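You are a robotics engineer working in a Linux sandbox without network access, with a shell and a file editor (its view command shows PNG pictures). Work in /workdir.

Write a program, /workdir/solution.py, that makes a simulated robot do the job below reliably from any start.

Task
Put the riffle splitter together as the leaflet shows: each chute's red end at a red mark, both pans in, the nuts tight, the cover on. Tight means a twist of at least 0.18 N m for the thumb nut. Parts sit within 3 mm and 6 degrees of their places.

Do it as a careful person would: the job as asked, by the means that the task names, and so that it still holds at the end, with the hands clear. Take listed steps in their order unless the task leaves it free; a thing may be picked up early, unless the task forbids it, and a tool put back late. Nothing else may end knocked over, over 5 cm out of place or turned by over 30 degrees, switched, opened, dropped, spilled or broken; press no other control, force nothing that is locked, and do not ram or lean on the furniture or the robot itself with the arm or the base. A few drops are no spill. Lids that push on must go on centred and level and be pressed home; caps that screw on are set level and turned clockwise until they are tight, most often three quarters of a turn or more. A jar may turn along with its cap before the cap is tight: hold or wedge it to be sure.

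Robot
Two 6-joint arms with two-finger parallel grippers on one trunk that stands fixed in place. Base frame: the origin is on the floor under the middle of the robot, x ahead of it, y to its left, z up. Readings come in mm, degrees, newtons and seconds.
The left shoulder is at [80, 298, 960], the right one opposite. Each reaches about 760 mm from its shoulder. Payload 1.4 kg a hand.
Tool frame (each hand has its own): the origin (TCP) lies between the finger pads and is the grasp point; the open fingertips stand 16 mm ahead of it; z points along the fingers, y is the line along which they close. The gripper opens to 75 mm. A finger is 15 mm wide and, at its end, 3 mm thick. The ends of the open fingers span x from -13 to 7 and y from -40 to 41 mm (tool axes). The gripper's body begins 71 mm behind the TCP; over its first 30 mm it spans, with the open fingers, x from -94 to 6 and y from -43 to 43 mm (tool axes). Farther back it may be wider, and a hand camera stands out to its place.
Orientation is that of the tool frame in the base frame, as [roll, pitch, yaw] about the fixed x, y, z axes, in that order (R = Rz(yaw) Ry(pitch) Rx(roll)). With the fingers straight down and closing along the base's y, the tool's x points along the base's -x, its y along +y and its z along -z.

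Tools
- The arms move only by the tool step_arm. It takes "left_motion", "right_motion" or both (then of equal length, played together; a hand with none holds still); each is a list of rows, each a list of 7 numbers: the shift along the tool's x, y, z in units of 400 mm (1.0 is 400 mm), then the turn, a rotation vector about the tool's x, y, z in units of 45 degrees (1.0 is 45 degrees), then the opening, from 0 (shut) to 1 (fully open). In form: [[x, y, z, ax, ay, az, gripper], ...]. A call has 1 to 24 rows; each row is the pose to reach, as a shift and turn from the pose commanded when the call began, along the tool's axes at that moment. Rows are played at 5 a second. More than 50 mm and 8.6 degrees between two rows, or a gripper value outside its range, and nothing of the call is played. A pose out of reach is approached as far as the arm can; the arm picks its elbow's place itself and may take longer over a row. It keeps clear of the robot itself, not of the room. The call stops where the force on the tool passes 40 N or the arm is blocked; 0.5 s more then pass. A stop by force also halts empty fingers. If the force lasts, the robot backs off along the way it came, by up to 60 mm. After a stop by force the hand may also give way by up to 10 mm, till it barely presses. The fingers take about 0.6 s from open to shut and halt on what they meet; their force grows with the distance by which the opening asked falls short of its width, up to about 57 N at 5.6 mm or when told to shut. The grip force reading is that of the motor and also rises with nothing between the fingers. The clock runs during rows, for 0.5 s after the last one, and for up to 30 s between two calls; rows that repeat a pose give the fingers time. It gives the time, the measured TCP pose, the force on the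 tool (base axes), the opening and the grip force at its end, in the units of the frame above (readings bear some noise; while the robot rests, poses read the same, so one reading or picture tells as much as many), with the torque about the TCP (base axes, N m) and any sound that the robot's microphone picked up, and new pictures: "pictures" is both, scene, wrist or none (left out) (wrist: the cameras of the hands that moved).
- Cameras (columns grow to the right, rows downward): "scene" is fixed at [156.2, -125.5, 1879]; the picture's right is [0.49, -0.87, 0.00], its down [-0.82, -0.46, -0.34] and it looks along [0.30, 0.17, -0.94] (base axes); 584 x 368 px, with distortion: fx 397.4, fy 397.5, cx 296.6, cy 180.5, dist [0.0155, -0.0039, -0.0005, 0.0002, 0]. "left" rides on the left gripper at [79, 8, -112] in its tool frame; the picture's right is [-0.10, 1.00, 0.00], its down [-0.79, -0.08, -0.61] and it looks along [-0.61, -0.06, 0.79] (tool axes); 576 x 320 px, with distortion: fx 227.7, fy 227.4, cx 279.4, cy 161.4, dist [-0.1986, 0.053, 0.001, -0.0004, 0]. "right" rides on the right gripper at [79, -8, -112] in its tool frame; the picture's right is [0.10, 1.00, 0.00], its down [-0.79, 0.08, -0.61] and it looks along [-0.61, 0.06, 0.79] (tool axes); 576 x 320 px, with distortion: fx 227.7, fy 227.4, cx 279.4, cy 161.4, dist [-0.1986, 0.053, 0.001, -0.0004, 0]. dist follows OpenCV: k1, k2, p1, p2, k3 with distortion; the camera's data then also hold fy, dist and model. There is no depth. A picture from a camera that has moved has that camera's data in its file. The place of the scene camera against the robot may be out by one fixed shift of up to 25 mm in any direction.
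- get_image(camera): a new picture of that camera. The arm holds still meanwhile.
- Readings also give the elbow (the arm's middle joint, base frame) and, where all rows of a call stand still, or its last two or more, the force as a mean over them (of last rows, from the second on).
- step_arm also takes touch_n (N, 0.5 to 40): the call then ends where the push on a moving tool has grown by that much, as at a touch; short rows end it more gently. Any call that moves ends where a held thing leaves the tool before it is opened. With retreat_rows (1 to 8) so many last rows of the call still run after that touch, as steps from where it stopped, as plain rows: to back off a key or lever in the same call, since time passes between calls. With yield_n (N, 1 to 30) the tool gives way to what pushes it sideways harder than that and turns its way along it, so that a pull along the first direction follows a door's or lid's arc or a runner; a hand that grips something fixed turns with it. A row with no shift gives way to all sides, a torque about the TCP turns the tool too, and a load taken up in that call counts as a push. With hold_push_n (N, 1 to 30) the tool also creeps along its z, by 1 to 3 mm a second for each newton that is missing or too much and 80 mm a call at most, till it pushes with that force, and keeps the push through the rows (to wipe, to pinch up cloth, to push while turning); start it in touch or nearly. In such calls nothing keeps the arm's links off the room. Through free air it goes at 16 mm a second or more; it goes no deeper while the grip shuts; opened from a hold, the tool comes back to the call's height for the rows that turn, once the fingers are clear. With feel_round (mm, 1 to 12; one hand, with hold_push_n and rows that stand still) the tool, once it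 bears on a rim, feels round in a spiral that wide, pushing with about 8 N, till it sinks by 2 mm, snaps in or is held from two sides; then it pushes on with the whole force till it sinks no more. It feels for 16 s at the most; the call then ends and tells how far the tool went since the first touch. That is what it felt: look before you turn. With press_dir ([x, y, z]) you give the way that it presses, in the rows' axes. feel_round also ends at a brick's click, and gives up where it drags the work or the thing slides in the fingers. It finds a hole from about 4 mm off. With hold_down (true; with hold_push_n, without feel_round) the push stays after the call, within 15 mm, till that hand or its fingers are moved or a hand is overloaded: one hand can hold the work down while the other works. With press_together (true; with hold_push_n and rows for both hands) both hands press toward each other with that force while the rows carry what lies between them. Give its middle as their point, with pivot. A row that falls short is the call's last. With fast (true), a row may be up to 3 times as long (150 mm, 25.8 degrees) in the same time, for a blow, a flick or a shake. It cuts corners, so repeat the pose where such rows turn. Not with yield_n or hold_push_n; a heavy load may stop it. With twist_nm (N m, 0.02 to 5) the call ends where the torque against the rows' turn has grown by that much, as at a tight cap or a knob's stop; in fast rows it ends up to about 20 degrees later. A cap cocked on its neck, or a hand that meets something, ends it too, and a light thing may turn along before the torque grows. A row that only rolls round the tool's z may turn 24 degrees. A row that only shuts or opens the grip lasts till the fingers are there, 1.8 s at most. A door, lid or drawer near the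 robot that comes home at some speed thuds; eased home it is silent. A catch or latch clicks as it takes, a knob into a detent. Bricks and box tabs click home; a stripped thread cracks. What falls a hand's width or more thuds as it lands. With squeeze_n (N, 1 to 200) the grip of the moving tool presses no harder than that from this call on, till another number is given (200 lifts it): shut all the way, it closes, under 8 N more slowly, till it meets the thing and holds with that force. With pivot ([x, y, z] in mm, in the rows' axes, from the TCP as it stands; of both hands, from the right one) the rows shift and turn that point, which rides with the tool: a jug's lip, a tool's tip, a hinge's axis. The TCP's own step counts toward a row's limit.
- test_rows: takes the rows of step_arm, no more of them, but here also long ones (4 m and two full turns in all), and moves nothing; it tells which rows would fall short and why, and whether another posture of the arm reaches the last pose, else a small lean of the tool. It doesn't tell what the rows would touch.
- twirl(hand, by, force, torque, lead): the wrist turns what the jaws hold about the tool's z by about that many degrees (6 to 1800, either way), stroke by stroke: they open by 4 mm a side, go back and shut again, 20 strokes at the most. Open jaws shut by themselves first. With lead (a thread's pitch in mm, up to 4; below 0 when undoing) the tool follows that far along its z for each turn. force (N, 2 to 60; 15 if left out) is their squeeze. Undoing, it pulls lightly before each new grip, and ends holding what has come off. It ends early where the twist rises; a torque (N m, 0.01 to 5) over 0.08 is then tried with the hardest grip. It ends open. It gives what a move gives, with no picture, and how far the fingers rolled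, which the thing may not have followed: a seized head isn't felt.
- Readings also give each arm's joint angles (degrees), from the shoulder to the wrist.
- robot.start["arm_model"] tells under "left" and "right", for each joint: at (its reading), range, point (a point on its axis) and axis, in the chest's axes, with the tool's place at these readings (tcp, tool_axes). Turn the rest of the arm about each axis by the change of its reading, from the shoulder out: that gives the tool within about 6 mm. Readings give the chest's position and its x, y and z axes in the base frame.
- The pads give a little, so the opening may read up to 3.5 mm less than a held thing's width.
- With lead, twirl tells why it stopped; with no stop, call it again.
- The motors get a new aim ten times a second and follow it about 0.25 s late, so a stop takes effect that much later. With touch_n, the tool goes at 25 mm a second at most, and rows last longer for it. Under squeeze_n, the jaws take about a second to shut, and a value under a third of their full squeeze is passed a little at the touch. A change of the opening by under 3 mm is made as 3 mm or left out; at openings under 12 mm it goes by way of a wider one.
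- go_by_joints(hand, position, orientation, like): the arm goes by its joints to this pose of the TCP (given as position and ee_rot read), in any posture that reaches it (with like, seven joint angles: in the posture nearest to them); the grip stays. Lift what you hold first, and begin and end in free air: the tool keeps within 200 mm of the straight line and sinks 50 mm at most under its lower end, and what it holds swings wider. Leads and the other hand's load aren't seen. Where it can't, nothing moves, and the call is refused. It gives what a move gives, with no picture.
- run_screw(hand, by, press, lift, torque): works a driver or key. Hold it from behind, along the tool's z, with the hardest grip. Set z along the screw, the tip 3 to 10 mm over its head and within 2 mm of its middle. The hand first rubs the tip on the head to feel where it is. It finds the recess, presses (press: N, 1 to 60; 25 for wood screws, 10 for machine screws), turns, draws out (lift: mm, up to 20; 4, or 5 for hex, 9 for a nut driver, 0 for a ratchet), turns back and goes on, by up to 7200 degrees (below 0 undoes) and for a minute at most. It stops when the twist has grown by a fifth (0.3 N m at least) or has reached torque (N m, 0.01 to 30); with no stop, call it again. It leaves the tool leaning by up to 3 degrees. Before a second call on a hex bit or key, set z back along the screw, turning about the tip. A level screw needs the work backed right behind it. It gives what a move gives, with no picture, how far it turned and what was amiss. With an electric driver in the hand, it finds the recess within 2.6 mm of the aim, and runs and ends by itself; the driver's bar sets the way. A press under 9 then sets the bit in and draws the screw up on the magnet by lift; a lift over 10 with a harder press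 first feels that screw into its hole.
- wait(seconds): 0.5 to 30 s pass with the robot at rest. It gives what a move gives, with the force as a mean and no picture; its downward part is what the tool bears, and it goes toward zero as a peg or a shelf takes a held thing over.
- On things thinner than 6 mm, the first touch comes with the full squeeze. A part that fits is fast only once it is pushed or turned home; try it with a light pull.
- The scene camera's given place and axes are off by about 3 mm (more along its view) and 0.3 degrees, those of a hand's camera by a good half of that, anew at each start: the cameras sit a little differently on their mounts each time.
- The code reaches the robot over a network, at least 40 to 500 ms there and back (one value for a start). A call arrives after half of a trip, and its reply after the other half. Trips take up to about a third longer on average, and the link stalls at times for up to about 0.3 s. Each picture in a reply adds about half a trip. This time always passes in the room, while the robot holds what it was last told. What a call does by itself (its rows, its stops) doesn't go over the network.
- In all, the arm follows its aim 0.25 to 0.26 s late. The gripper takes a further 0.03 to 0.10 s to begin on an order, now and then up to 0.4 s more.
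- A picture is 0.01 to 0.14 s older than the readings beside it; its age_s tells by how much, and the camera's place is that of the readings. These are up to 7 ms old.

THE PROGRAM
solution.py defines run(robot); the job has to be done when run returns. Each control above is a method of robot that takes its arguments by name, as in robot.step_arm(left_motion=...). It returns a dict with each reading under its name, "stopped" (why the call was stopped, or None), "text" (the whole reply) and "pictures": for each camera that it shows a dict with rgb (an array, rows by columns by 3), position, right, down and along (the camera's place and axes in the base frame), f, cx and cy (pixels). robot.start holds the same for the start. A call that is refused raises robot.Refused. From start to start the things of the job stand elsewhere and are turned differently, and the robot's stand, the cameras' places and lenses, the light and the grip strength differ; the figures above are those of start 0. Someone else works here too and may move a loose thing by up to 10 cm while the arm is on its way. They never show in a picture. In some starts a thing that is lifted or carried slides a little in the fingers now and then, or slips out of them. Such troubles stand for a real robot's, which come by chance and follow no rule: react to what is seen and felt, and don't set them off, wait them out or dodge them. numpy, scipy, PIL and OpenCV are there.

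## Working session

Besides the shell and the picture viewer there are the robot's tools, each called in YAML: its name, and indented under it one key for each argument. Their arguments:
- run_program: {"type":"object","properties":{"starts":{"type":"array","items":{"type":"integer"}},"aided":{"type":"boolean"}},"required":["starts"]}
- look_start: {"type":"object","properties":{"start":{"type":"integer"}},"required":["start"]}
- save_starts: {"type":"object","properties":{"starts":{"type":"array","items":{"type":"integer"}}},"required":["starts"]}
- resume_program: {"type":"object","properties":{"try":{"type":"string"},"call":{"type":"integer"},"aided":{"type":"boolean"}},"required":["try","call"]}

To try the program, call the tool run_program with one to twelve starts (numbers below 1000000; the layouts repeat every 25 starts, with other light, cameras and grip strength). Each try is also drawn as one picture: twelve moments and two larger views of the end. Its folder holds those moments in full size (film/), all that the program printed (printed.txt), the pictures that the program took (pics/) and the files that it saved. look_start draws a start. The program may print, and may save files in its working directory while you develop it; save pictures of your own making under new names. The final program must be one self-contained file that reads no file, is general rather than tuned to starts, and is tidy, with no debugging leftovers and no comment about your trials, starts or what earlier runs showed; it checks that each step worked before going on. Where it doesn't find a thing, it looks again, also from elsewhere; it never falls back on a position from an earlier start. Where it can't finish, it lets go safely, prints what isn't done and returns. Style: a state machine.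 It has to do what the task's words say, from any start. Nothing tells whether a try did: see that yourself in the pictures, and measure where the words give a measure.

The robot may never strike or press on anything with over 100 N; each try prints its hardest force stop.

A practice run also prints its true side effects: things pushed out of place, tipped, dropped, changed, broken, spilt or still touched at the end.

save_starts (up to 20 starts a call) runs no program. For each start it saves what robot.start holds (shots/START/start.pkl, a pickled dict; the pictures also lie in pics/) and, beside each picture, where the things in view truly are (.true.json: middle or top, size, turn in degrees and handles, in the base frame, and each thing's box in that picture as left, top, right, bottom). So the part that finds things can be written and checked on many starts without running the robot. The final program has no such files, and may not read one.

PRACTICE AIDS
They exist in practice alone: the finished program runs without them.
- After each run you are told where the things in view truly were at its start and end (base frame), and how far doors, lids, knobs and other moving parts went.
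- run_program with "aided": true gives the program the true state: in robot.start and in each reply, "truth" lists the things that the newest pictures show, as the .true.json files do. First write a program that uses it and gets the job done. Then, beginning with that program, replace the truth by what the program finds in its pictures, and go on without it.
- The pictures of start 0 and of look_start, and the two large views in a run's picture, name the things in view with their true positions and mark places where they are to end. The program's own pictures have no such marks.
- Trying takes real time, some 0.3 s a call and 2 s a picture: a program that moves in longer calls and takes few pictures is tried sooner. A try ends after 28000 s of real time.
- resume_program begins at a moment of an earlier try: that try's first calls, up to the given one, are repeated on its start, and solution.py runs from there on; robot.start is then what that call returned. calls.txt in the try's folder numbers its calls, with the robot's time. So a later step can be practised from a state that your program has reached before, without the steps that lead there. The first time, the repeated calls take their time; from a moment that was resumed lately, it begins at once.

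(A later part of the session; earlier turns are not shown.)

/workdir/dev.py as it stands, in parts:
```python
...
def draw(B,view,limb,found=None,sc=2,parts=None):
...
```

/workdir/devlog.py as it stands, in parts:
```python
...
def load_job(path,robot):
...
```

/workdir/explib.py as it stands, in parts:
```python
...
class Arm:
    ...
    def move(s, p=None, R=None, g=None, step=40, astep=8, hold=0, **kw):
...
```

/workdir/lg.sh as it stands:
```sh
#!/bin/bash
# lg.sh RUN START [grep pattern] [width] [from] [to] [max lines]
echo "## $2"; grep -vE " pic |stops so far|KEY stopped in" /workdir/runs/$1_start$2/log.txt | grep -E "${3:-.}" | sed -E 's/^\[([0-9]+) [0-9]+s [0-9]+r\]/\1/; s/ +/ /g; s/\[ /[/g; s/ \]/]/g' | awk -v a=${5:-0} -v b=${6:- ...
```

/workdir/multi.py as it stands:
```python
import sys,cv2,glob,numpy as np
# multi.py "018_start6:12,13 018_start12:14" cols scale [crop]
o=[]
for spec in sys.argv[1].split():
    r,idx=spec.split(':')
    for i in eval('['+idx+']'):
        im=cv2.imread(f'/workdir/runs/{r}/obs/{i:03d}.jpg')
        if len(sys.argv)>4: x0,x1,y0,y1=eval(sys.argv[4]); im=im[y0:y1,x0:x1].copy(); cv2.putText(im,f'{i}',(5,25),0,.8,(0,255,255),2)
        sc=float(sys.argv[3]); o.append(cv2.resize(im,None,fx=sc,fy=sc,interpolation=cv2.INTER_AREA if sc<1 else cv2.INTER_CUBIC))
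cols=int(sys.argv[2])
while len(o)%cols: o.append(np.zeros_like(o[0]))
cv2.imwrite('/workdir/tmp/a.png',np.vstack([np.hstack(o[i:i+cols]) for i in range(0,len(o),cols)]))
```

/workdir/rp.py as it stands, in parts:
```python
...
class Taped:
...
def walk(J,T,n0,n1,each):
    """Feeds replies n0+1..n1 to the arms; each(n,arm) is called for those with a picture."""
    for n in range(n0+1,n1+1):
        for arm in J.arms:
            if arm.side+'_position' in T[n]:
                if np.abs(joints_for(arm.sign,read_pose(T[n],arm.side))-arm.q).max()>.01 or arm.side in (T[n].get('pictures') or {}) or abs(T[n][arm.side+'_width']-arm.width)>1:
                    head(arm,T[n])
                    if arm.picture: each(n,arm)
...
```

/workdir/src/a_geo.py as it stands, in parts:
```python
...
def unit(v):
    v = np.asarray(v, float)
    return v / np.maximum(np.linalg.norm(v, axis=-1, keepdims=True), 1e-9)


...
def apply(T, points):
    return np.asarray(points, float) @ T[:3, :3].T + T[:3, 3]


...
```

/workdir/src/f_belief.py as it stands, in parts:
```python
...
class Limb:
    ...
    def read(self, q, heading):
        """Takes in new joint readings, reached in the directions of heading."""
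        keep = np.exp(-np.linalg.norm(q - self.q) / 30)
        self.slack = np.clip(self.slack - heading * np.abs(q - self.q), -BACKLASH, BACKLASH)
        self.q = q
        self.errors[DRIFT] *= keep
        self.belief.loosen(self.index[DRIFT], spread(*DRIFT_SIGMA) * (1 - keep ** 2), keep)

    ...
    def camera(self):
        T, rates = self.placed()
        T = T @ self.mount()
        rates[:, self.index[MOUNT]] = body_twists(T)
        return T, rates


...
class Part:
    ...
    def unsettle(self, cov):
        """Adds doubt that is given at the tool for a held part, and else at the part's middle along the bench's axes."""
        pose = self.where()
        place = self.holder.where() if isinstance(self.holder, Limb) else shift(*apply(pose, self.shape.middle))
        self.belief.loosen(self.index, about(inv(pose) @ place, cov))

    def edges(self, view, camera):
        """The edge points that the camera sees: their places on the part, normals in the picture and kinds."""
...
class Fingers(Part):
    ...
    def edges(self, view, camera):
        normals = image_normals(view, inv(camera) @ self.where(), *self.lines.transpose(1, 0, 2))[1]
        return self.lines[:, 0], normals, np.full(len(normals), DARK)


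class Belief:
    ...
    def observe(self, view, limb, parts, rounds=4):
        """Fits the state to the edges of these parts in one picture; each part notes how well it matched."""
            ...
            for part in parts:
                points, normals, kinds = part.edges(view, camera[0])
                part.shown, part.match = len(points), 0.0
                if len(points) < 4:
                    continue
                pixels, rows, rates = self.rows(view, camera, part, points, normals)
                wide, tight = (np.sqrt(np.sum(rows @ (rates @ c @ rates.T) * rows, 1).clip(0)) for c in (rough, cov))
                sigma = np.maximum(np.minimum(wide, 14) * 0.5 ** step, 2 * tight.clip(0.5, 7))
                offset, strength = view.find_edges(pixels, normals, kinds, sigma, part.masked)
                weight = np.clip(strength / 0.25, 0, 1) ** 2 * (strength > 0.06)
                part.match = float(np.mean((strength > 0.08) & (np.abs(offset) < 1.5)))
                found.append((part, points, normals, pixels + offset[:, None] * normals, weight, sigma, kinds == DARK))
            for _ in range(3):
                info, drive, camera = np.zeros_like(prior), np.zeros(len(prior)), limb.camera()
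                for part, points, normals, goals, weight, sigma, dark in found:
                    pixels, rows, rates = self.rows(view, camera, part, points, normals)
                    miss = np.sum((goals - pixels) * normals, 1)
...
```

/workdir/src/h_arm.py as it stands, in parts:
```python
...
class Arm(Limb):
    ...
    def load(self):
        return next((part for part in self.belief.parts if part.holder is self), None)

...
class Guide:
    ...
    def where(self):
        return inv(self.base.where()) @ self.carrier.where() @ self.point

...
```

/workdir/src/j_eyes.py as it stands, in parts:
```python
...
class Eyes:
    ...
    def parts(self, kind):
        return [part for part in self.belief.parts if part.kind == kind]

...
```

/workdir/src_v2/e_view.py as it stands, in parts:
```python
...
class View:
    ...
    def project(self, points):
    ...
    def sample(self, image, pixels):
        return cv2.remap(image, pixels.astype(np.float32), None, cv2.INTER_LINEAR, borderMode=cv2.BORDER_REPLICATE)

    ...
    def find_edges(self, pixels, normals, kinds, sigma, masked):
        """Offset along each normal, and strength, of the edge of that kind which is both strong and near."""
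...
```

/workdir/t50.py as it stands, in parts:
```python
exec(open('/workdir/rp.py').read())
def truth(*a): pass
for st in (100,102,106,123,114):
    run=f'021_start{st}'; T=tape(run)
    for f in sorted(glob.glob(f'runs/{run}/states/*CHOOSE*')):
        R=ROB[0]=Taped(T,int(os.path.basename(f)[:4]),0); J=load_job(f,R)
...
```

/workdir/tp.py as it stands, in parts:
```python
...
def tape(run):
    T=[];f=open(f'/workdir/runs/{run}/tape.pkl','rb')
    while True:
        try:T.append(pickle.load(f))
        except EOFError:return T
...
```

```bash
cd /workdir; for s in 104 108 124 101 106 110 123; do ./lg.sh 022 $s "MOVE|front|rear|TROUBLE|LOST|STOP|seat|TRUE" 135 0 190 200 | awk '/TRUE/{ if (p) print "     " $0; p=0; last=$0; next} /front|rear/{print $0; print "     " last; next} /seat/{ if ($0!=ls) {print; p=1}; ls=$0; next} {print}' | sed -E 's/ +[0-9]+ TRUE/   T/' | cut -c1-105 | head -36; done
```

```text
## 104
16 MOVE pan [633. 279. 0.] left to near pan cost 0.9 lean 30 along 0.0
21 TROUBLE the fingers missed the pan
22 MOVE pan [634. 280. 0.] left to near pan cost 1.7 lean 38 along 0.0
31 TROUBLE the fingers missed the pan
32 MOVE pan [642. 280. 0.] left to near pan cost 3.0 lean 30 along 0.0
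38 TROUBLE the fingers missed the pan
39 MOVE pan [640. 286. 0.] left to near pan cost 2.5 lean 38 along 0.0
44 TROUBLE the fingers missed the pan
44 LOST pan [640.24 290.11 0.13]
45 MOVE pan [646. 226. 0.] left to near pan cost 2.1 lean 30 along 0.0
53 front [-3.2 -0.3 -0.8 0.7 -0.7 -2.] 1.0
   T [-60.3 6.4 39.] yaw 0.5 tilt 7 | err [-0.4 0.4 1.1] yaw 2.0 tilt 7.3
54 rear [0.8 0.9 -2. -0.2 -0.4 -0.7] 2.2 2.9
   T [-62. -1.7 30.] yaw -0.5 tilt 1 | err [-0.9 0.7 0.8] yaw 0.7 tilt 0.4
56 seat near pan [-1.3 2.4 2. 0. -1. -0.1] 125 0.81 2.6
   T [-62. -1.7 29.] yaw -0.5 tilt 0 | err [-0.8 4.1 1.4] yaw -0.1 tilt 1.0
56 MOVE pan [504. -15. 9.] right to far pan cost 9.2 lean 30 along 78.0
66 front [-1.8 0.1 -7.8 -0.6 1.7 -1.9] 8.4
   T [70.6 -72.8 47.] yaw 2.5 tilt 7 | err [-5.3 -0.7 0.2] yaw 2.0 tilt 7.6
68 front [7.7 1.5 -2.9 -0.4 0.6 -3.2] 3.1
   T [64.7 -75.2 42.] yaw 3.5 tilt 8 | err [-6.6 -0.2 0.7] yaw 3.2 tilt 7.6
69 rear [6.4 -0.2 -2.5 -0.2 -0.8 -0.8] 2.9 16.7
   T [62.7 -75.3 37.] yaw 0.5 tilt 5 | err [-6.4 -0.4 0.7] yaw 0.7 tilt 4.6
72 seat far pan [-2.8 -77.5 7.7 -4.3 -1.8 -0.7] 67 0.66 15.2
   T [61.7 -75.4 36.] yaw 0.5 tilt 5 | err [-4. -0.5 0.] yaw -0.7 tilt 4.7
85 seat far pan [-0.8 0.9 -0.7 -0.4 -0.6 -0.2] 20 0.85 0.1
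   T [61.1 0.8 29.] yaw 0.5 tilt 0 | err [-0.9 0.3 -1.3] yaw -0.2 tilt 0.7
85 MOVE chute [549. 413. 0.] left to [517. 390.] cost 1.7 lean 10 along 0.0
95 STOPPED stopped in row 16 (left hand): the held thing left the tool; the commanded pose is now the
95 TROUBLE the left arm stopped: stopped in row 16 (left hand): the held thing left the tool; the command
96 LOST chute [516.1 396.54 85.85]
118 MOVE pan [744. 307. -0.] left to near pan cost 3.5 lean 52 along 0.0
132 front [3.8 2.5 -1.7 1.2 -1.4 -0.2] 2.0
   T [-63.2 1.1 40.] yaw 0.5 tilt 7 | err [-1.6 3. -0.1] yaw 0.3 tilt 7.0
133 rear [4.8 -2. -1.3 0.1 -0.5 1.5] 1.6 1.2
## 108
16 MOVE pan [567. 334. 0.] left to far pan cost 4.6 lean 22 along 78.0
27 front [-5.1 4.1 -7.7 1.9 2. 1.2] 7.9
   T [68.6 69.4 44.] yaw -2.5 tilt 6 | err [-1. 0.7 0.6] yaw -1.4 tilt 6.4
29 front [1.5 1.4 -6.4 1.3 0.8 2.4] 6.4
   T [64.6 72.4 44.] yaw -3.5 tilt 6 | err [-1.6 0.2 0.5] yaw -2.4 tilt 6.7
31 front [-2.4 3.8 -7.6 1.4 1.2 1.5] 7.5
   T [64.6 70.4 44.] yaw -2.5 tilt 6 | err [0.9 -0.2 1.3] yaw -1.6 tilt 6.6
34 front [0. -2. -0.6 0.1 1.8 2.5] 1.5
   T [64.7 75.4 42.] yaw -3.5 tilt 7 | err [-0.4 0.7 -0.9] yaw -2.6 tilt 8.1
35 rear [-2.5 2. -8. 0.7 1.3 0.2] 8.3 20.5
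   T [62.6 73.5 41.] yaw -1.5 tilt 4 | err [1. 0.2 1.2] yaw -0.3 tilt 4.2
37 seat far pan [0.6 75.5 7.4 4.5 -0.4 -0.7] 84 0.69 14.4
   T [62.6 73.5 36.] yaw -1.5 tilt 5 | err [-1. 0.4 -0.2] yaw -0.7 tilt 4.5
49 seat far pan [1.2 0.4 1.7 -0.3 0. -0.1] 44 0.75 2.1
   T [61. -2.5 29.] yaw -0.5 tilt 0 | err [1.5 3. 1.1] yaw -0.1 tilt 0.3
49 MOVE pan [657. 350. -0.] left to near pan cost 0.9 lean 30 along 0.0
58 front [0.2 2.3 -1.7 0.1 -1.3 1.9] 2.5
   T [-61.1 -7.5 41.] yaw -1.5 tilt 8 | err [-2.8 -0.7 1.5] yaw -2.0 tilt 8.2
59 rear [1.7 -1. -2.4 0.4 -1.2 0.8] 3.0 4.2
   T [-61. 1.5 30.] yaw -0.5 tilt 1 | err [-2.7 -0.4 1.4] yaw -0.8 tilt 1.3
61 seat near pan [-1. 1.2 2.1 0. -0.7 0.3] 113 0.77 2.5
   T [-61. 1.5 29.] yaw -0.5 tilt 0 | err [-1.5 -0.3 1.5] yaw 0.3 tilt 0.7
## 124
16 MOVE pan [630. 315. 0.] left to near pan cost 0.9 lean 30 along 0.0
25 front [-0.2 -0.1 -2. 0.9 -1.1 -1.2] 2.4
   T [-60.3 7.1 40.] yaw -0.5 tilt 7 | err [-2.2 -0.5 0.9] yaw 1.3 tilt 7.1
26 rear [0.7 0.5 -1.4 -0.4 -0.6 -0.6] 1.6 2.9
   T [-62. -0.3 29.] yaw -1.5 tilt 1 | err [-0.7 -0.4 1.4] yaw 0.6 tilt 0.7
28 seat near pan [-3.1 0.2 3.7 0.3 3.5 0.1] 144 0.71 6.0
   T [-62. -0.3 29.] yaw -1.5 tilt 0 | err [-1. 0.4 3.1] yaw 0.1 tilt 3.5
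29 seat near pan [-5.1 0.2 4.3 0.8 3.3 0.4] 114 0.89 7.2
   T [-62. -0.3 29.] yaw -1.5 tilt 0 | err [-3.1 0.2 3.7] yaw 0.4 tilt 3.4
30 seat near pan [-4.7 1.7 3.7 1. 3.5 0.7] 109 0.75 7.0
   T [-62. -0.3 29.] yaw -1.5 tilt 0 | err [-2.6 1.7 3.] yaw 0.7 tilt 3.6
31 seat near pan [-4. 1.9 3.9 0.4 2.5 0.3] 82 0.71 5.7
   T [-62. -0.3 29.] yaw -1.5 tilt 0 | err [-2.3 2.1 3.3] yaw 0.3 tilt 2.5
31 TROUBLE the pan is not in its seat
31 MOVE pan [476. 9. 11.] right to [578. -505.] cost 12.5 lean 22 along 0.0
   T [-64.6 -2.8 61.] yaw -1.5 tilt 0 | err [-0.4 4.1 1.7] yaw -1.4 tilt 3.6
45 MOVE pan [580. -507. 0.] right to far pan cost 6.1 lean 30 along 78.0
55 front [2. -1.8 -1.6 -0.5 1. -2.] 1.7
   T [61.3 -73. 41.] yaw 1.5 tilt 7 | err [0.5 0.6 0.] yaw 2.0 tilt 7.6
56 rear [1.9 -1.9 -2.2 -0.5 0.2 -0.5] 2.1 15.0
   T [59.7 -75.4 36.] yaw -0.5 tilt 4 | err [0.2 1.3 0.8] yaw 0.5 tilt 4.2
58 seat far pan [0.4 -76.1 7.4 -4.1 -0.1 0.2] 65 0.69 13.6
   T [59.7 -75.4 36.] yaw -0.5 tilt 5 | err [1.8 0.8 -0.3] yaw 0.2 tilt 4.1
71 seat far pan [1.1 0.8 1.5 0.5 -0.6 1.1] 53 0.81 2.6
   T [62.2 -0.7 29.] yaw 0.5 tilt 0 | err [-0.1 1.3 0.9] yaw 1.1 tilt 0.8
71 MOVE pan [743. 323. -0.] left to near pan cost 1.4 lean 52 along 0.0
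84 front [-0.6 3.1 -2.3 0.6 -0.7 -0.8] 2.1
   T [-61.7 3.8 41.] yaw 0.5 tilt 8 | err [0.2 -0.6 0.2] yaw 0.9 tilt 7.4
85 rear [0.5 1.1 -1.2 -0.2 0.2 0.4] 1.2 2.0
   T [-61. -0.1 30.] yaw -0.5 tilt 0 | err [-0.2 -1.1 -0.1] yaw -0.4 tilt 0.3
87 seat near pan [-0.3 1.3 1.3 -0.2 -0.2 -0.4] 139 0.71 1.7
   T [-61. -0.1 29.] yaw -0.5 tilt 0 | err [-0.6 1.5 0.7] yaw -0.4 tilt 0.3
## 101
18 MOVE chute [536. 117. -0.] left to [473. 150.] cost 1.9 lean 10 along 0.0
31 MOVE pan [600. 240. 0.] left to far pan cost 4.5 lean 30 along 78.0
39 front [2.8 2.4 -1. 0.6 0.7 1.8] 0.9
   T [61.8 73.1 40.] yaw -1.5 tilt 7 | err [-0.9 -1.2 0.1] yaw -1.8 tilt 7.4
40 rear [3.9 2.7 -2.9 0.8 -0.1 1.] 2.8 14.7
   T [60.1 74.5 36.] yaw 0.5 tilt 4 | err [-1.3 -1.1 1.] yaw -1.0 tilt 3.9
42 seat far pan [-0. 74.5 6.7 4.2 -0.1 -0.1] 46 0.61 13.2
   T [60.1 74.5 36.] yaw 0.5 tilt 5 | err [1.1 -1.5 -0.9] yaw -0.1 tilt 4.2
54 seat far pan [1.1 0.5 2.8 -0.5 -0.2 0.8] 50 0.68 3.7
   T [61. -1.2 29.] yaw -0.5 tilt 0 | err [1.3 1.9 2.2] yaw 0.8 tilt 0.5
54 MOVE pan [713. 284. 0.] left to near pan cost 0.9 lean 52 along 0.0
67 front [-0.6 1.3 -1.8 1. -0.6 -1.1] 1.8
   T [-61. 6.3 40.] yaw 0.5 tilt 7 | err [-1. -1. 0.5] yaw 1.1 tilt 7.0
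68 rear [0.8 1.4 -1.8 0.2 -0.3 -0.5] 2.0 1.5
   T [-61.4 -0.8 29.] yaw -0.5 tilt 0 | err [-1.2 -0.6 1.] yaw 0.5 tilt 0.4
70 seat near pan [0. -2.7 1.4 -0.1 -0.3 -0.1] 124 0.73 1.6
   T [-61.4 -0.8 29.] yaw -0.5 tilt 0 | err [0.1 -1.9 0.8] yaw -0.1 tilt 0.3
## 106
17 MOVE pan [562. 241. 0.] left to far pan cost 5.3 lean 30 along 78.0
27 front [4.4 -1.3 -2. 0.9 0.7 3.3] 2.3
   T [65.3 74.2 41.] yaw -2.5 tilt 7 | err [-3.8 1.4 0.2] yaw -3.3 tilt 7.2
28 rear [3.2 2. -3. 0.9 -0.3 1.] 2.9 14.7
   T [63.3 73.3 36.] yaw -0.5 tilt 5 | err [-3.7 0.8 1.] yaw -0.9 tilt 3.9
31 seat far pan [0.4 75.9 8.3 4. -0.5 0.2] 72 0.67 14.7
   T [63.3 73.3 36.] yaw -0.5 tilt 5 | err [-1.9 1.1 0.6] yaw 0.2 tilt 4.1
43 seat far pan [0.5 -2. 0.2 -0.2 0.6 0.6] 68 0.71 0.8
   T [60.9 -2.7 29.] yaw -0.5 tilt 0 | err [1. 0.7 -0.4] yaw 0.6 tilt 0.6
43 MOVE pan [688. 263. -0.] left to near pan cost 0.9 lean 30 along 0.0
54 front [0.6 1.9 -2.4 1. -1.3 -1.] 2.6
   T [-59.9 4.6 39.] yaw -0.5 tilt 7 | err [-3. -0.1 2.] yaw 1.1 tilt 7.1
55 rear [0.9 -0.2 -1.4 -0.4 -0.2 -0.7] 1.5 2.7
   T [-61. 0.7 29.] yaw -1.5 tilt 0 | err [-2.1 -0.6 1.4] yaw 0.7 tilt 0.5
57 seat near pan [-0.1 -0.5 0.6 -0.3 -0.2 -0.1] 122 0.7 1.1
   T [-61. 0.7 29.] yaw -1.5 tilt 0 | err [-0.3 -1.1 -0.] yaw -0.1 tilt 0.3
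## 110
17 MOVE pan [583. 253. 0.] left to far pan cost 5.2 lean 22 along 78.0
27 front [0.6 2.3 -2.4 0.6 1.4 1.9] 2.6
   T [62.8 71.6 41.] yaw -2.2 tilt 8 | err [0.2 0.4 0.5] yaw -2.0 tilt 7.5
28 rear [-1.5 2.4 -1.2 0.4 0.3 -0.2] 1.2 14.4
   T [62. 73.6 36.] yaw -0.2 tilt 4 | err [0.3 -0. -0.] yaw 0.2 tilt 4.4
30 seat far pan [0.2 75.4 7.3 4.2 -0.6 -0.1] 79 0.56 14.0
   T [61.1 74.7 36.] yaw -0.2 tilt 5 | err [0.1 -0.8 -0.4] yaw -0.1 tilt 4.3
43 seat far pan [-0.7 -1.4 2.6 0.3 0.1 -1.4] 79 0.78 3.1
   T [61.1 -1.6 29.] yaw -0.2 tilt 0 | err [-0.6 0.1 2.] yaw -1.4 tilt 0.3
43 MOVE pan [718. 248. 0.] left to near pan cost 4.4 lean 38 along 0.0
57 front [0.3 3.8 -2. 1.2 -1. -1.2] 1.9
   T [-60.9 3.7 39.] yaw -0.3 tilt 7 | err [-1.9 -0.9 1.1] yaw 1.2 tilt 6.9
58 rear [2. 1.7 -2.7 0.2 -0.7 -0.2] 3.0 2.4
   T [-61.4 -1.3 30.] yaw -0.4 tilt 1 | err [-1.9 -0.4 0.8] yaw 0.2 tilt 0.7
60 seat near pan [-0.6 -1.5 1.7 -0.1 0.1 -0.3] 125 0.77 1.8
   T [-61.4 -1.3 29.] yaw -0.4 tilt 0 | err [-0.3 -0.2 1.1] yaw -0.3 tilt 0.1
## 123
17 MOVE pan [721. 264. -0.] left to near pan cost 1.3 lean 52 along 0.0
18 TROUBLE the pan has been moved
22 MOVE chute [564. 89. 0.] left to [574. 120.] cost 5.3 lean 30 along 0.0
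34 MOVE pan [580. 261. 0.] left to far pan cost 5.5 lean 30 along 78.0
43 front [2.4 2.9 -6.5 1.2 1. 2.2] 6.4
   T [62.9 72.3 44.] yaw -2.5 tilt 7 | err [-0.9 -1.2 0.6] yaw -2.3 tilt 6.8
45 front [2.7 1.1 -3.7 0.8 1.5 2.6] 4.0
   T [63. 74.3 42.] yaw -2.5 tilt 7 | err [-1.1 -1.3 0.7] yaw -2.7 tilt 7.3
46 rear [1.8 3.7 -4.5 1.2 0.4 0.7] 4.3 15.2
   T [61.9 73.4 36.] yaw 0.5 tilt 4 | err [-1.7 -0.9 2.] yaw -0.7 tilt 3.6
49 seat far pan [1.7 73.6 8. 4.3 -0.5 -0.2] 78 0.64 14.8
   T [61.9 73.4 36.] yaw 0.5 tilt 5 | err [0.8 -1.4 0.4] yaw -0.2 tilt 4.3
63 seat far pan [1.5 -0.3 1.3 0.9 0.1 1.5] 42 0.74 2.8
   T [61.2 0.2 29.] yaw 0.5 tilt 0 | err [1.5 -0.8 0.7] yaw 1.5 tilt 0.9
63 MOVE pan [707. 265. -0.] left to near pan cost 1.4 lean 45 along 0.0
75 front [-0.2 1. -1.2 0.5 -0.7 -1.3] 1.3
   T [-61.7 5.9 40.] yaw 1.5 tilt 7 | err [-1.1 -0.5 0.6] yaw 1.4 tilt 7.5
76 rear [1. 0.6 -1.1 -0.2 -0.2 -0.1] 1.2 1.8
   T [-61.2 -0.2 29.] yaw 0.5 tilt 0 | err [-1.1 -0.5 0.8] yaw 0.1 tilt 0.3
78 seat near pan [-1.1 1.9 1.7 -0.3 0.1 -0.7] 130 0.75 2.2
   T [-61.2 -0.2 29.] yaw 0.5 tilt 0 | err [-1. 2.2 1.1] yaw -0.7 tilt 0.3
```

```bash
cd /workdir; grep -E "pic " runs/022_start124/log.txt | awk '{print $1,$5,$6}' | sed -n 18,23p | tr '\n' ' '; echo; ./lg.sh 022 104 "." 150 14 46 60 | grep -v "try\|==" ;  grep -E "pic " runs/022_start104/log.txt | sed -n 12,16p | cut -c1-200
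```

```text
[25 18 look_at_load [26 19 look_at_load [28 20 do_check [29 21 do_check [30 22 do_check [31 23 do_check 
## 104
14 found pan [632. 279. -0.] 5 0
14 found chute [461. 320. 0.] 169 0
14 found chute [403. 297. 0.] -79 0
14 found chute [445. 227. -0.] 169 0
14 found chute [542. 343. -0.] 4 0
14 found chute [541. 279. -0.] -1 0
14 found chute [422. 136. -0.] -74 0
14 found chute [552. 415. -0.] -121 0
14 found chute [436. 467. 0.] -76 0
15 found pan [747. 309. 0.] -9 0
16 found chute [545. 243. 0.] 175 0
16 dump failed AttributeError("Can't get local object 'run.<locals>.do_choose'")
16 MOVE pan [633. 279. 0.] left to near pan cost 0.9 lean 30 along 0.0
16 dump failed AttributeError("Can't get local object 'run.<locals>.do_choose'")
17 refit pan 132 0.17 131 0.34
17 doubt pan [633.83 279.37] 132 0.17 0.76
20 take [0.7 0.3 -0.8 -0.2 -0.4 0.1] width 0.0 129 0.22
21 TROUBLE the fingers missed the pan
21 dump failed AttributeError("Can't get local object 'run.<locals>.do_choose'")
22 dump failed AttributeError("Can't get local object 'run.<locals>.do_choose'")
22 MOVE pan [634. 280. 0.] left to near pan cost 1.7 lean 38 along 0.0
22 dump failed AttributeError("Can't get local object 'run.<locals>.do_choose'")
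23 doubt pan [641.87 279.66] 124 0.41 0.81
30 take [4.5 1. 0.6 -0.1 0.3 0.1] width 0.0 124 0.38
31 TROUBLE the fingers missed the pan
31 dump failed AttributeError("Can't get local object 'run.<locals>.do_choose'")
32 dump failed AttributeError("Can't get local object 'run.<locals>.do_choose'")
32 MOVE pan [642. 280. 0.] left to near pan cost 3.0 lean 30 along 0.0
32 dump failed AttributeError("Can't get local object 'run.<locals>.do_choose'")
33 refit pan 160 0.29 143 0.33
33 doubt pan [639.95 284.] 160 0.29 0.75
37 take [-0.2 1.7 -0.2 -0.1 -0.3 -0.3] width 0.0 153 0.35
38 TROUBLE the fingers missed the pan
38 dump failed AttributeError("Can't get local object 'run.<locals>.do_choose'")
[16 60s 113r] pic 12 look_at fr:56/0.91 ch:39/0.54 pa:74/0.66 ch:38/0.76 ch:18/0.67 ch:41/0.61 ch:40/0.53 ch:39/0.74 ch:41/0.51 pa:36/0.86
[17 70s 141r] pic 13 confirm fr:13/0.54 pa:132/0.17 ch:59/0.56 ch:53/0.70 ch:72/0.58 pa:41/0.85 ch:21/1.00
[19 76s 152r] pic 14 take fr:9/0.33 ch:67/0.54 ch:57/0.72 ch:94/0.62 pa:33/0.91 ch:9/1.00 pa:129/0.22
[23 89s 175r] pic 15 confirm fr:57/0.91 ch:6/1.00 ch:27/0.96 pa:49/0.71 ch:35/0.71 pa:124/0.41
[26 97s 191r] pic 16 take fr:40/0.88 ch:7/0.14 ch:20/1.00 pa:40/0.90 ch:38/0.74 pa:124/0.38
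```

```bash
cd /workdir; python multi.py "022_start104:12,13,14,15 022_start124:20,21" 2 0.85
```

```text
(no output)
```

View /workdir/tmp/a.png

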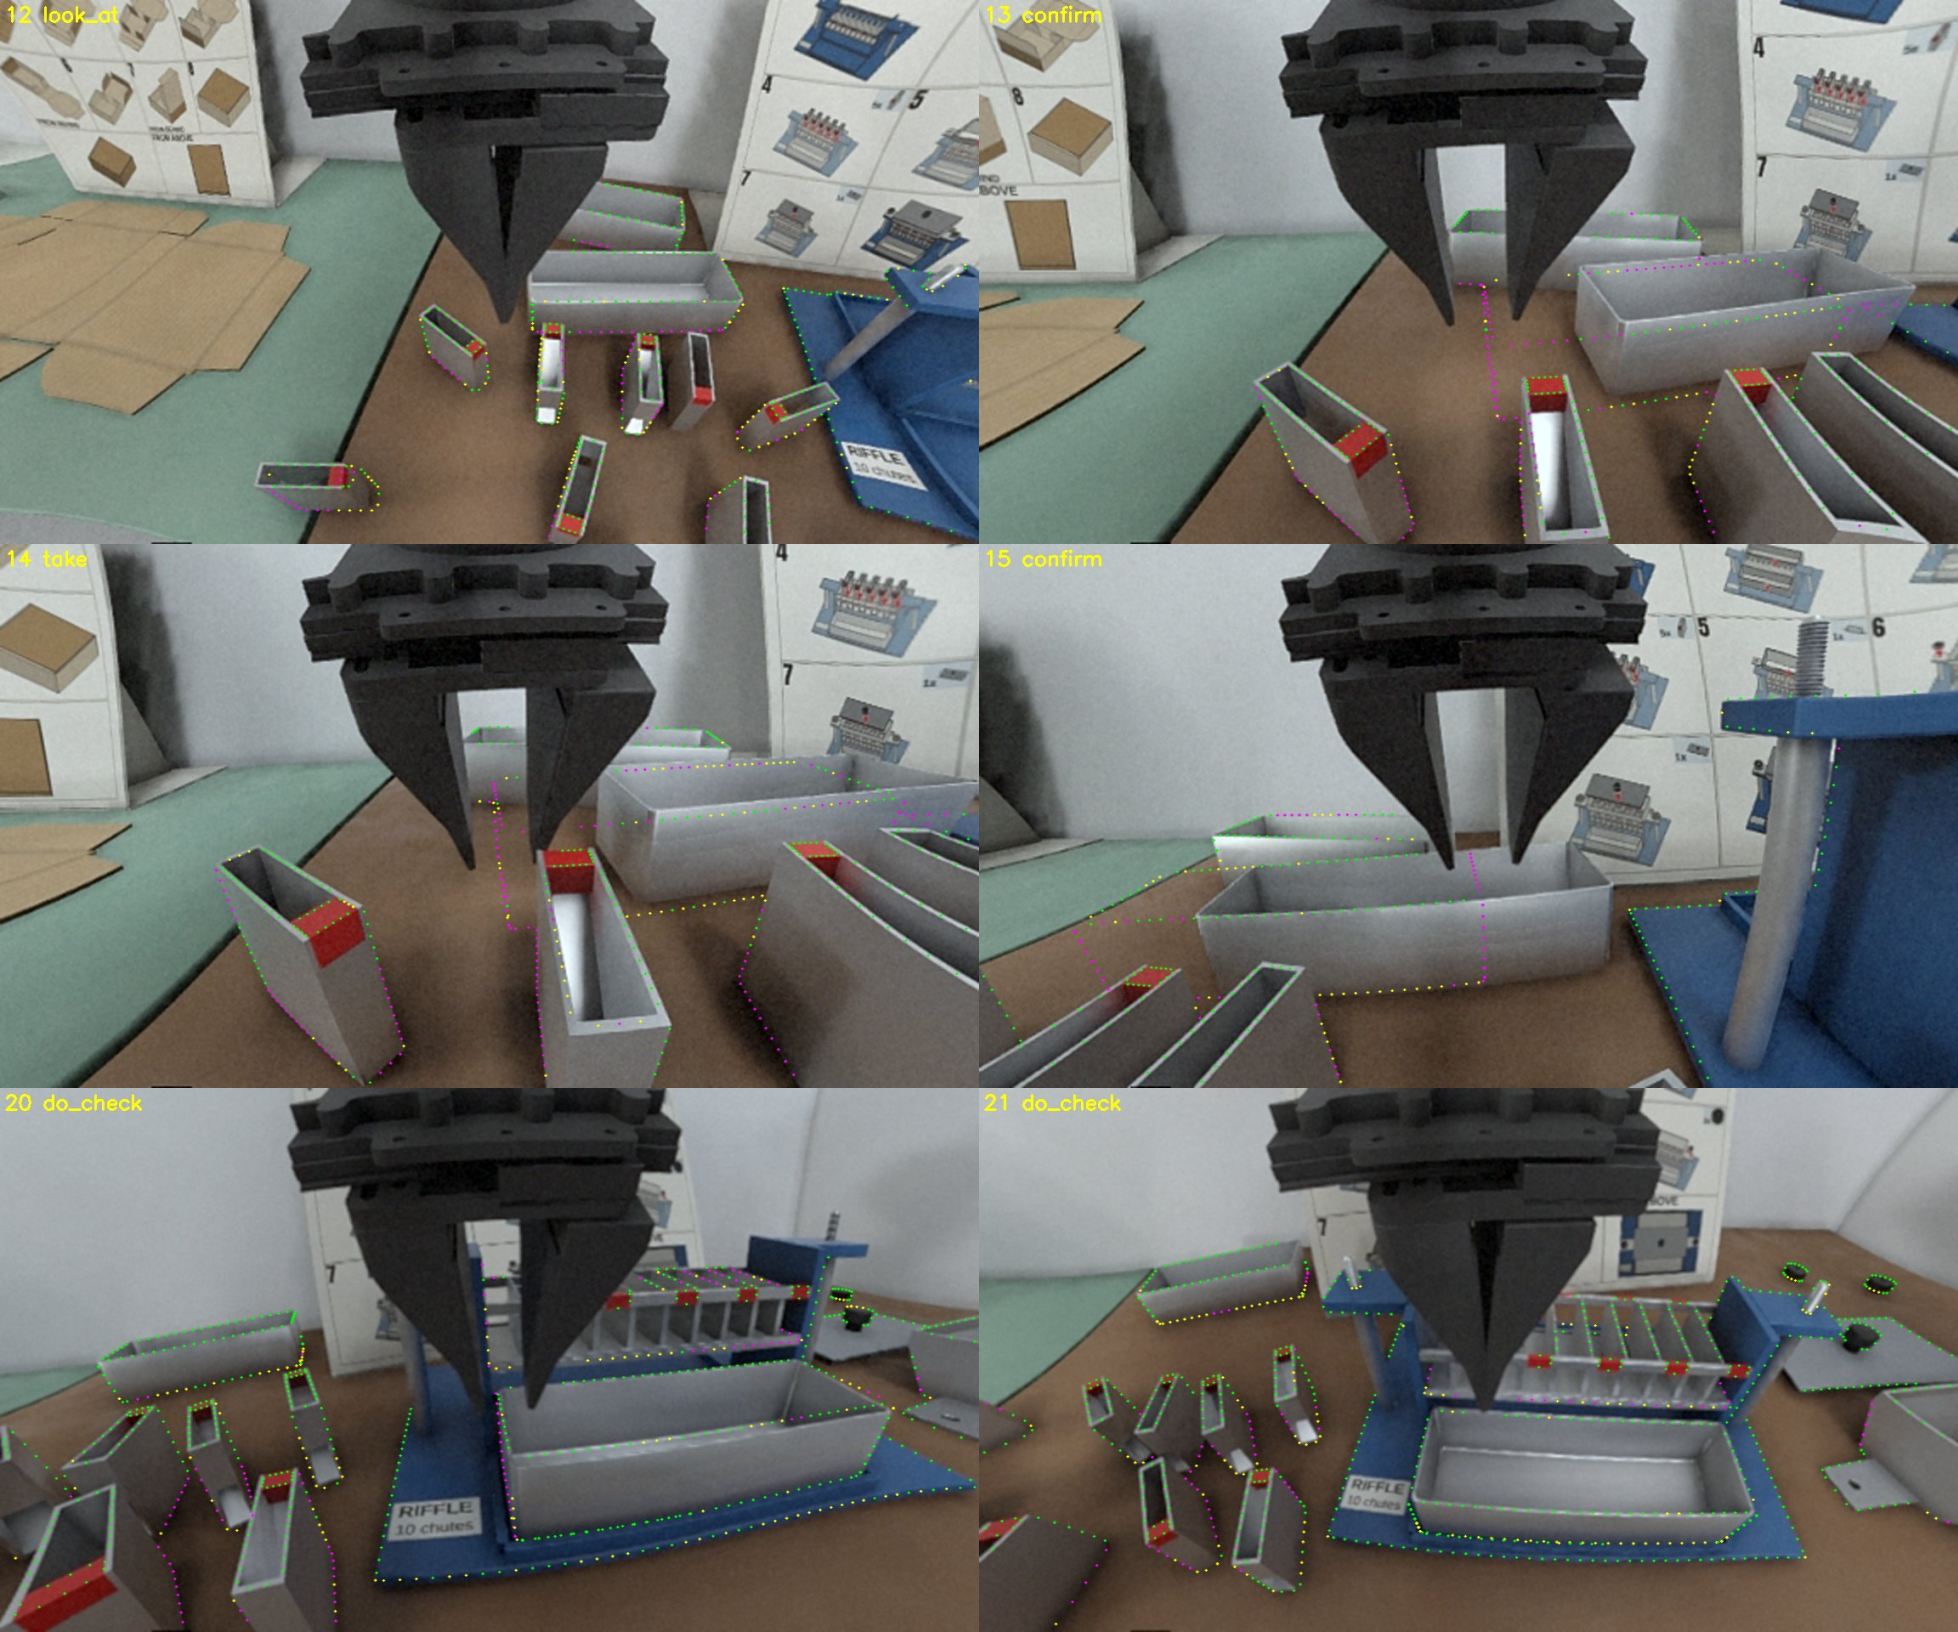

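```bash
cd /workdir; sed -n 30,48p src/b_shape.py; sed -n 60,154p src/b_shape.py
```

```text
    def block(self, corners, material, outline=True):
        """A solid with two four-cornered ends."""
        c = np.array(corners, float)
        planes, skin, sides = [], [], {}
        for face in FACES:
            p = c[list(face)]
            n = unit(np.cross(p[2] - p[0], p[3] - p[1]))
            n = n * np.sign(n @ (p.mean(0) - c.mean(0)))
            planes.append([*n, (p @ n).max()])
            u, v = np.meshgrid(*[np.linspace(0, 1, int(np.linalg.norm(p[k] - p[0]) / self.grain) + 2) for k in (1, 3)])
            u, v = u.reshape(-1, 1), v.reshape(-1, 1)
            skin.append((1 - v) * ((1 - u) * p[0] + u * p[1]) + v * ((1 - u) * p[3] + u * p[2]))
            for i, j in zip(face, face[1:] + face[:1]):
                sides.setdefault((min(i, j), max(i, j)), []).append(n)
        self._solid(planes, material, np.unique(np.vstack(skin).round(1), axis=0))
        if outline:
            self.edges += [(c[i], c[j], n[0], n[1], material) for (i, j), n in sides.items()
                           if outline != LOWER or i < 4]

        self._solid(planes, material, np.vstack([stops + radius * n for n in ring]))
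        if outline:
            self.rods.append((a, b, radius, material))

    def tub(self, bottom, top, zs, wall, outline):
        """Four walls that lean outward; bottom and top are the outer half sizes."""
        ring = ((-1, -1), (1, -1), (1, 1), (-1, 1))
        for s, t in zip(ring, ring[1:] + ring[:1]):
            self.block([(k[0] * (size[0] - inset), k[1] * (size[1] - inset), z)
                        for size, z in zip((bottom, top), zs)
                        for k, inset in ((s, 0), (t, 0), (t, wall), (s, wall))], STEEL, outline)

    def rim(self, a, b, kind=RIDGE):
        """The top of a thin wall: a RIDGE shows as a bright line, a RIM also as any step in brightness."""
        self.rims.append((np.array(a, float), np.array(b, float), np.cross(np.subtract(b, a), EZ), EZ, kind))

    def rims_round(self, x, y, z, kind):
        for k in (1, -1):
            self.rim((k * x, 4 - y, z), (k * x, y - 4, z), kind)
            self.rim((4 - x, k * y, z), (x - 4, k * y, z), kind)

    def mark(self, a, b, out, face):
        """The border of a red patch on a face."""
        self.rims.append((np.array(a, float), np.array(b, float), out, face, REDNESS))

    def outline(self, eye, spacing):
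        """Points of the outline seen from eye, each with its tangent, outward way, material and fixed kind."""
        rows = []

        def line(a, b, out, material, kind=-1):
            length = np.linalg.norm(b - a)
            count = max(1, round(length / spacing * (2 if kind == REDNESS and self.radius < 50 else 1)))
            points = a + np.outer((np.arange(count) + 0.5) / count, b - a)
            rows.append(np.hstack([points, np.tile([*(b - a) / length, *out, material, kind], (count, 1))]))

        for a, b, n, m, material in self.edges:
            if (n @ (eye - a) > 0) != (m @ (eye - a) > 0):
                line(a, b, n + m, material)
        for a, b, out, face, kind in self.rims:
            if kind == RIM or face @ unit(eye - a) > 0.15:
                line(a, b, unit(out), STEEL, kind)
        for a, b, radius, material in self.rods:
            w = unit(b - a)
            toward = eye - a - w * (w @ (eye - a))
            u = unit(toward)
            v = np.cross(w, u)
            graze = np.arccos(min(radius / np.linalg.norm(toward), 1))
            for t in (graze, -graze):
                n = np.cos(t) * u + np.sin(t) * v
                line(a + radius * n, b + radius * n, n, material)
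            count = max(3, round(np.pi * radius / spacing * 1.5))
            for end, way in ((a, -w), (b, w)):
                arc = (-graze, graze) if way @ (eye - end) < 0 else (graze, 2 * np.pi - graze)
                for t in np.linspace(*arc, count + 2)[1:-1]:
                    n = np.cos(t) * u + np.sin(t) * v
                    rows.append([[*(end + radius * n), *np.cross(w, n), *(n + way), material, -1]])
        rows = np.vstack(rows)
        return rows[:, :3], rows[:, 3:6], rows[:, 6:9], rows[:, 9].astype(int), rows[:, 10].astype(int)

    def cast(self, eye, rays):
        """Distance to the first solid along each ray, and its material."""
        normals = self.planes[..., :3].astype(np.float32)
        room = (self.planes[..., 3] - self.planes[..., :3] @ eye).astype(np.float32)
        rate = np.einsum('spk,rk->psr', normals, rays.astype(np.float32), optimize=True)
        t = room.T[..., None] / np.where(np.abs(rate) < 1e-7, np.float32(1e-7), rate)
        enter = np.where(rate < -1e-7, t, -np.inf).max(0)
        leave = np.where(rate < -1e-7, np.inf, t).min(0)
        enter[(enter > leave) | (enter < 0)] = np.inf
        distance = enter.min(0)
        return distance, np.where(np.isfinite(distance), self.materials[enter.argmin(0)], NOTHING)

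    def distance(self, points):
        """How far each point is at least from the solids; negative inside."""
        over = np.einsum('spk,rk->psr', self.planes[..., :3], points, optimize=True)
        return (over - self.planes[..., 3].T[..., None]).max(0).min(0)


def clearance(movers, obstacles, enough=30.0):
    """Least distance, up to enough, from placed shapes to the bench and to other placed shapes."""
    for a, A in movers:
        enough = min(enough, (a.skin @ A[2, :3]).min() + A[2, 3])
        middle = apply(A, a.middle)
        for b, B in obstacles:
            inside = (middle - B[:3, 3]) @ B[:3, :3]
            if np.linalg.norm(inside - inside.clip(b.low, b.high)) > a.radius + enough:
                continue
            local = inv(B) @ A
            for points, solid in ((apply(local, a.skin), b), (apply(inv(local), b.skin), a)):
                points = points[((points > solid.low - enough) & (points < solid.high + enough)).all(1)]
                if len(points):
                    enough = min(enough, solid.distance(points).min())
            if enough < -3:
                return enough
    return enough
```

```bash
cd /workdir; cat > t51.py <<'EOF'
exec(open('/workdir/rp.py').read())
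import copy
full=SHAPES['pan']; rims=copy.copy(full); rims.edges=[]
rows=[]
for st in (100,101,102,104,105,106,107,108,110,114,123,124):
    run=f'021_start{st}'; T=tape(run); fs=sorted(glob.glob(f'runs/{run}/states/*'))
    names=[os.path.basename(f)[:-4] for f in fs]
    k=0
    for i,f in enumerate(fs[:14]):
        if 'TAKE' not in f: continue
        n0=int(names[i][:4]); n1=int(names[i+1][:4])
        R=ROB[0]=Taped(T,n0,0); J=load_job(f,R)
        if any(a.load() for a in J.arms): continue
        def each(n,arm):
            if arm.width<16: return
            view=arm.view()
            for p in J.parts('pan'): p.shape=rims; p.holder is None and p.unsettle(RESTING*9)
            J.belief.observe(view,arm,J.belief.parts,6)
            for p in J.parts('pan'):
                if p.holder is not None or p.match<.8 or p.shown<30: continue
                p.shape=full; cam=arm.camera()[0]; pts,nrm,kinds=p.edges(view,cam); seen=apply(inv(cam)@p.where(),pts); eye=(inv(p.where())@cam)[:3,3]
                off,s=view.find_edges(view.project(seen),nrm,kinds,np.full(len(pts),4.),True)
                for q,o,ss,kk,se in zip(pts,off,s,kinds,seen):
                    if kk==RIM: typ='rim'
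                    else: typ='low long' if q[2]<1 and abs(q[1])<83 else 'low short' if q[2]<1 else 'vert'
                    rows.append((st,typ,o*np.linalg.norm(se)/228,ss,np.degrees(np.arcsin(unit(eye-q)[2])),np.linalg.norm(se),q[2]))
        walk(J,T,n0,min(n1,n0+5),each)
pickle.dump(rows,open('tmp/panrows.pkl','wb'))
for typ in ('rim','low long','low short','vert'):
    r=np.array([x[2:] for x in rows if x[1]==typ]); g=r[:,1]>.12
    print(typ,len(r),'found',g.mean().round(2),'mm pct',np.percentile(r[g,0],(10,25,50,75,90)),'strength',np.median(r[:,1]).round(2))
    for lo,hi in ((0,25),(25,35),(35,45),(45,90)):
        h=g&(r[:,2]>lo)&(r[:,2]<=hi)
        if h.sum()>5: print('   elev',lo,hi,h.sum(),np.percentile(r[h,0],(25,50,75)))
for st in sorted({x[0] for x in rows}):
    print(st,*[(t,len(r),np.median([a for a,b in r if b>.12] or [99]).round(1),np.median([b for a,b in r]).round(2)) for t in ('low long','vert') for r in [[x[2:4] for x in rows if x[0]==st and x[1]==t]] if r])
EOF
time python t51.py 2>&1 | sed 's/np.float[0-9]*//g' | tail -40
```

```text
rim 4983 found 0.97 mm pct [-0.4  -0.12  0.03  0.27  0.83] strength 0.52
   elev 0 25 3140 [-0.11  0.04  0.27]
   elev 25 35 1167 [-0.09  0.04  0.4 ]
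   elev 35 45 401 [-0.27 -0.06  0.08]
   elev 45 90 103 [-0.21 -0.05  0.09]
low long 1653 found 0.64 mm pct [2.57 3.36 4.18 5.09 6.02] strength 0.15
   elev 0 25 188 [3.   4.03 4.77]
   elev 25 35 348 [3.54 4.43 5.46]
   elev 35 45 313 [3.73 4.4  5.17]
   elev 45 90 208 [3.03 3.6  4.43]
low short 750 found 0.31 mm pct [-3.13 -0.64  3.4   5.01  6.29] strength 0.08
   elev 0 25 34 [1.34 4.95 5.81]
   elev 25 35 54 [2.31 4.45 5.99]
   elev 35 45 75 [-1.59  3.64  4.37]
   elev 45 90 68 [-1.52  2.41  4.01]
vert 1706 found 0.52 mm pct [-2.65 -1.62 -0.48  0.8   2.28] strength 0.12
   elev 0 25 270 [-0.96  0.13  1.27]
   elev 25 35 388 [-1.78 -0.55  0.63]
   elev 35 45 181 [-2.61 -1.52  0.12]
   elev 45 90 40 [-1.42 -0.73  2.53]
100 ('low long', 114, (4.8), (0.1)) ('vert', 112, (-0.2), (0.21))
101 ('low long', 151, (4.6), (0.17)) ('vert', 121, (0.8), (0.13))
102 ('low long', 133, (4.1), (0.21)) ('vert', 141, (-0.6), (0.11))
104 ('low long', 139, (5.1), (0.14)) ('vert', 206, (-0.5), (0.2))
105 ('low long', 97, (3.7), (0.18)) ('vert', 103, (0.0), (0.12))
106 ('low long', 116, (4.2), (0.15)) ('vert', 121, (-2.7), (0.15))
107 ('low long', 138, (3.8), (0.16)) ('vert', 126, (-0.6), (0.1))
108 ('low long', 142, (4.2), (0.01)) ('vert', 152, (-0.4), (0.08))
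110 ('low long', 182, (4.7), (0.15)) ('vert', 193, (-1.0), (0.1))
114 ('low long', 147, (2.2), (0.1)) ('vert', 154, (-0.7), (0.19))
123 ('low long', 190, (4.3), (0.19)) ('vert', 176, (0.1), (0.09))
124 ('low long', 104, (3.5), (0.17)) ('vert', 101, (-0.7), (0.13))
real	0m34.051s
user	0m33.010s
sys	0m0.512s
```

```bash
cd /workdir; cat > t52.py <<'EOF'
exec(open('/workdir/rp.py').read())
import copy
full=SHAPES['pan']; rims=copy.copy(full); rims.edges=[]
ims=[]; prof=[]
for st in (100,105,108,114,123,124):
    run=f'021_start{st}'; T=tape(run); fs=sorted(glob.glob(f'runs/{run}/states/*'))
    names=[os.path.basename(f)[:-4] for f in fs]
    for i,f in enumerate(fs[:14]):
        if 'TAKE' not in f: continue
        n0=int(names[i][:4]); R=ROB[0]=Taped(T,n0,0); J=load_job(f,R)
        if J.move.part.kind!='pan' or J.move.part.holder: continue
        p=J.move.part
        def each(n,arm):
            view=arm.view()
            for q in J.parts('pan'): q.shape=rims; q.holder is None and q.unsettle(RESTING*9)
            J.belief.observe(view,arm,J.belief.parts,6); p.shape=full
            im=draw(J.belief,view,arm,None,3,[p]); cam=arm.camera()[0]
            c=view.project(apply(inv(cam)@p.where(),[(0,0,15)]))[0]*3; x0=int(np.clip(c[0]-330,0,1728-660)); y0=int(np.clip(c[1]-190,0,960-380))
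            ims.append(im[y0:y0+380,x0:x0+660][::-1,::-1,::-1])
            pts,nrm,kinds=p.edges(view,cam); g=(pts[:,2]<1)&(np.abs(pts[:,1])<83); seen=apply(inv(cam)@p.where(),pts[g]); px=view.project(seen)
            t=np.arange(-6,8.); grid=px[:,None]+t[None,:,None]*nrm[g][:,None]*(228/np.linalg.norm(seen,axis=1))[:,None,None]
            col=view.sample(view.rgb,grid).mean(0); print(st,'grey',col.mean(1).round().astype(int),'\n    r-b',(col[:,0]-col[:,2]).round().astype(int))
        walk(J,T,n0,n0+1,each); break
cv2.imwrite('tmp/a.png',np.vstack([np.hstack(ims[i:i+3]) for i in range(0,6,3)]))
EOF
python t52.py
```

```text
100 grey [67 66 64 62 58 55 53 47 38 33 35 39 42 43] 
    r-b [11 12 12 13 13 13 14 16 18 20 21 21 21 21]
105 grey [67 65 62 59 56 53 50 42 36 36 40 42 45 46] 
    r-b [15 16 16 16 16 16 17 20 22 25 27 29 29 30]
108 grey [71 74 76 79 81 83 86 83 77 74 74 74 73 73] 
    r-b [4 4 4 3 3 2 1 0 1 1 2 2 2 2]
123 grey [70 69 67 65 62 58 56 52 42 36 37 40 43 45] 
    r-b [14 14 14 14 14 14 14 16 19 22 25 27 28 29]
124 grey [49 48 45 42 39 37 34 27 23 23 26 30 32 33] 
    r-b [11 11 12 11 11 11 11 13 14 15 15 15 16 16]Traceback (most recent call last):
  File "/workdir/t52.py", line 24, in <module>
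    cv2.imwrite('tmp/a.png',np.vstack([np.hstack(ims[i:i+3]) for i in range(0,6,3)]))
                            ~~~~~~~~~^^^^^^^^^^^^^^^^^^^^^^^^^^^^^^^^^^^^^^^^^^^^^^^
    return _nx.concatenate(arrs, 0, dtype=dtype, casting=casting)
           ~~~~~~~~~~~~~~~^^^^^^^^^^^^^^^^^^^^^^^^^^^^^^^^^^^^^^^
ValueError: all the input array dimensions except for the concatenation axis must match exactly, but along dimension 1, the array at index 0 has size 1980 and the array at index 1 has size 1320
```

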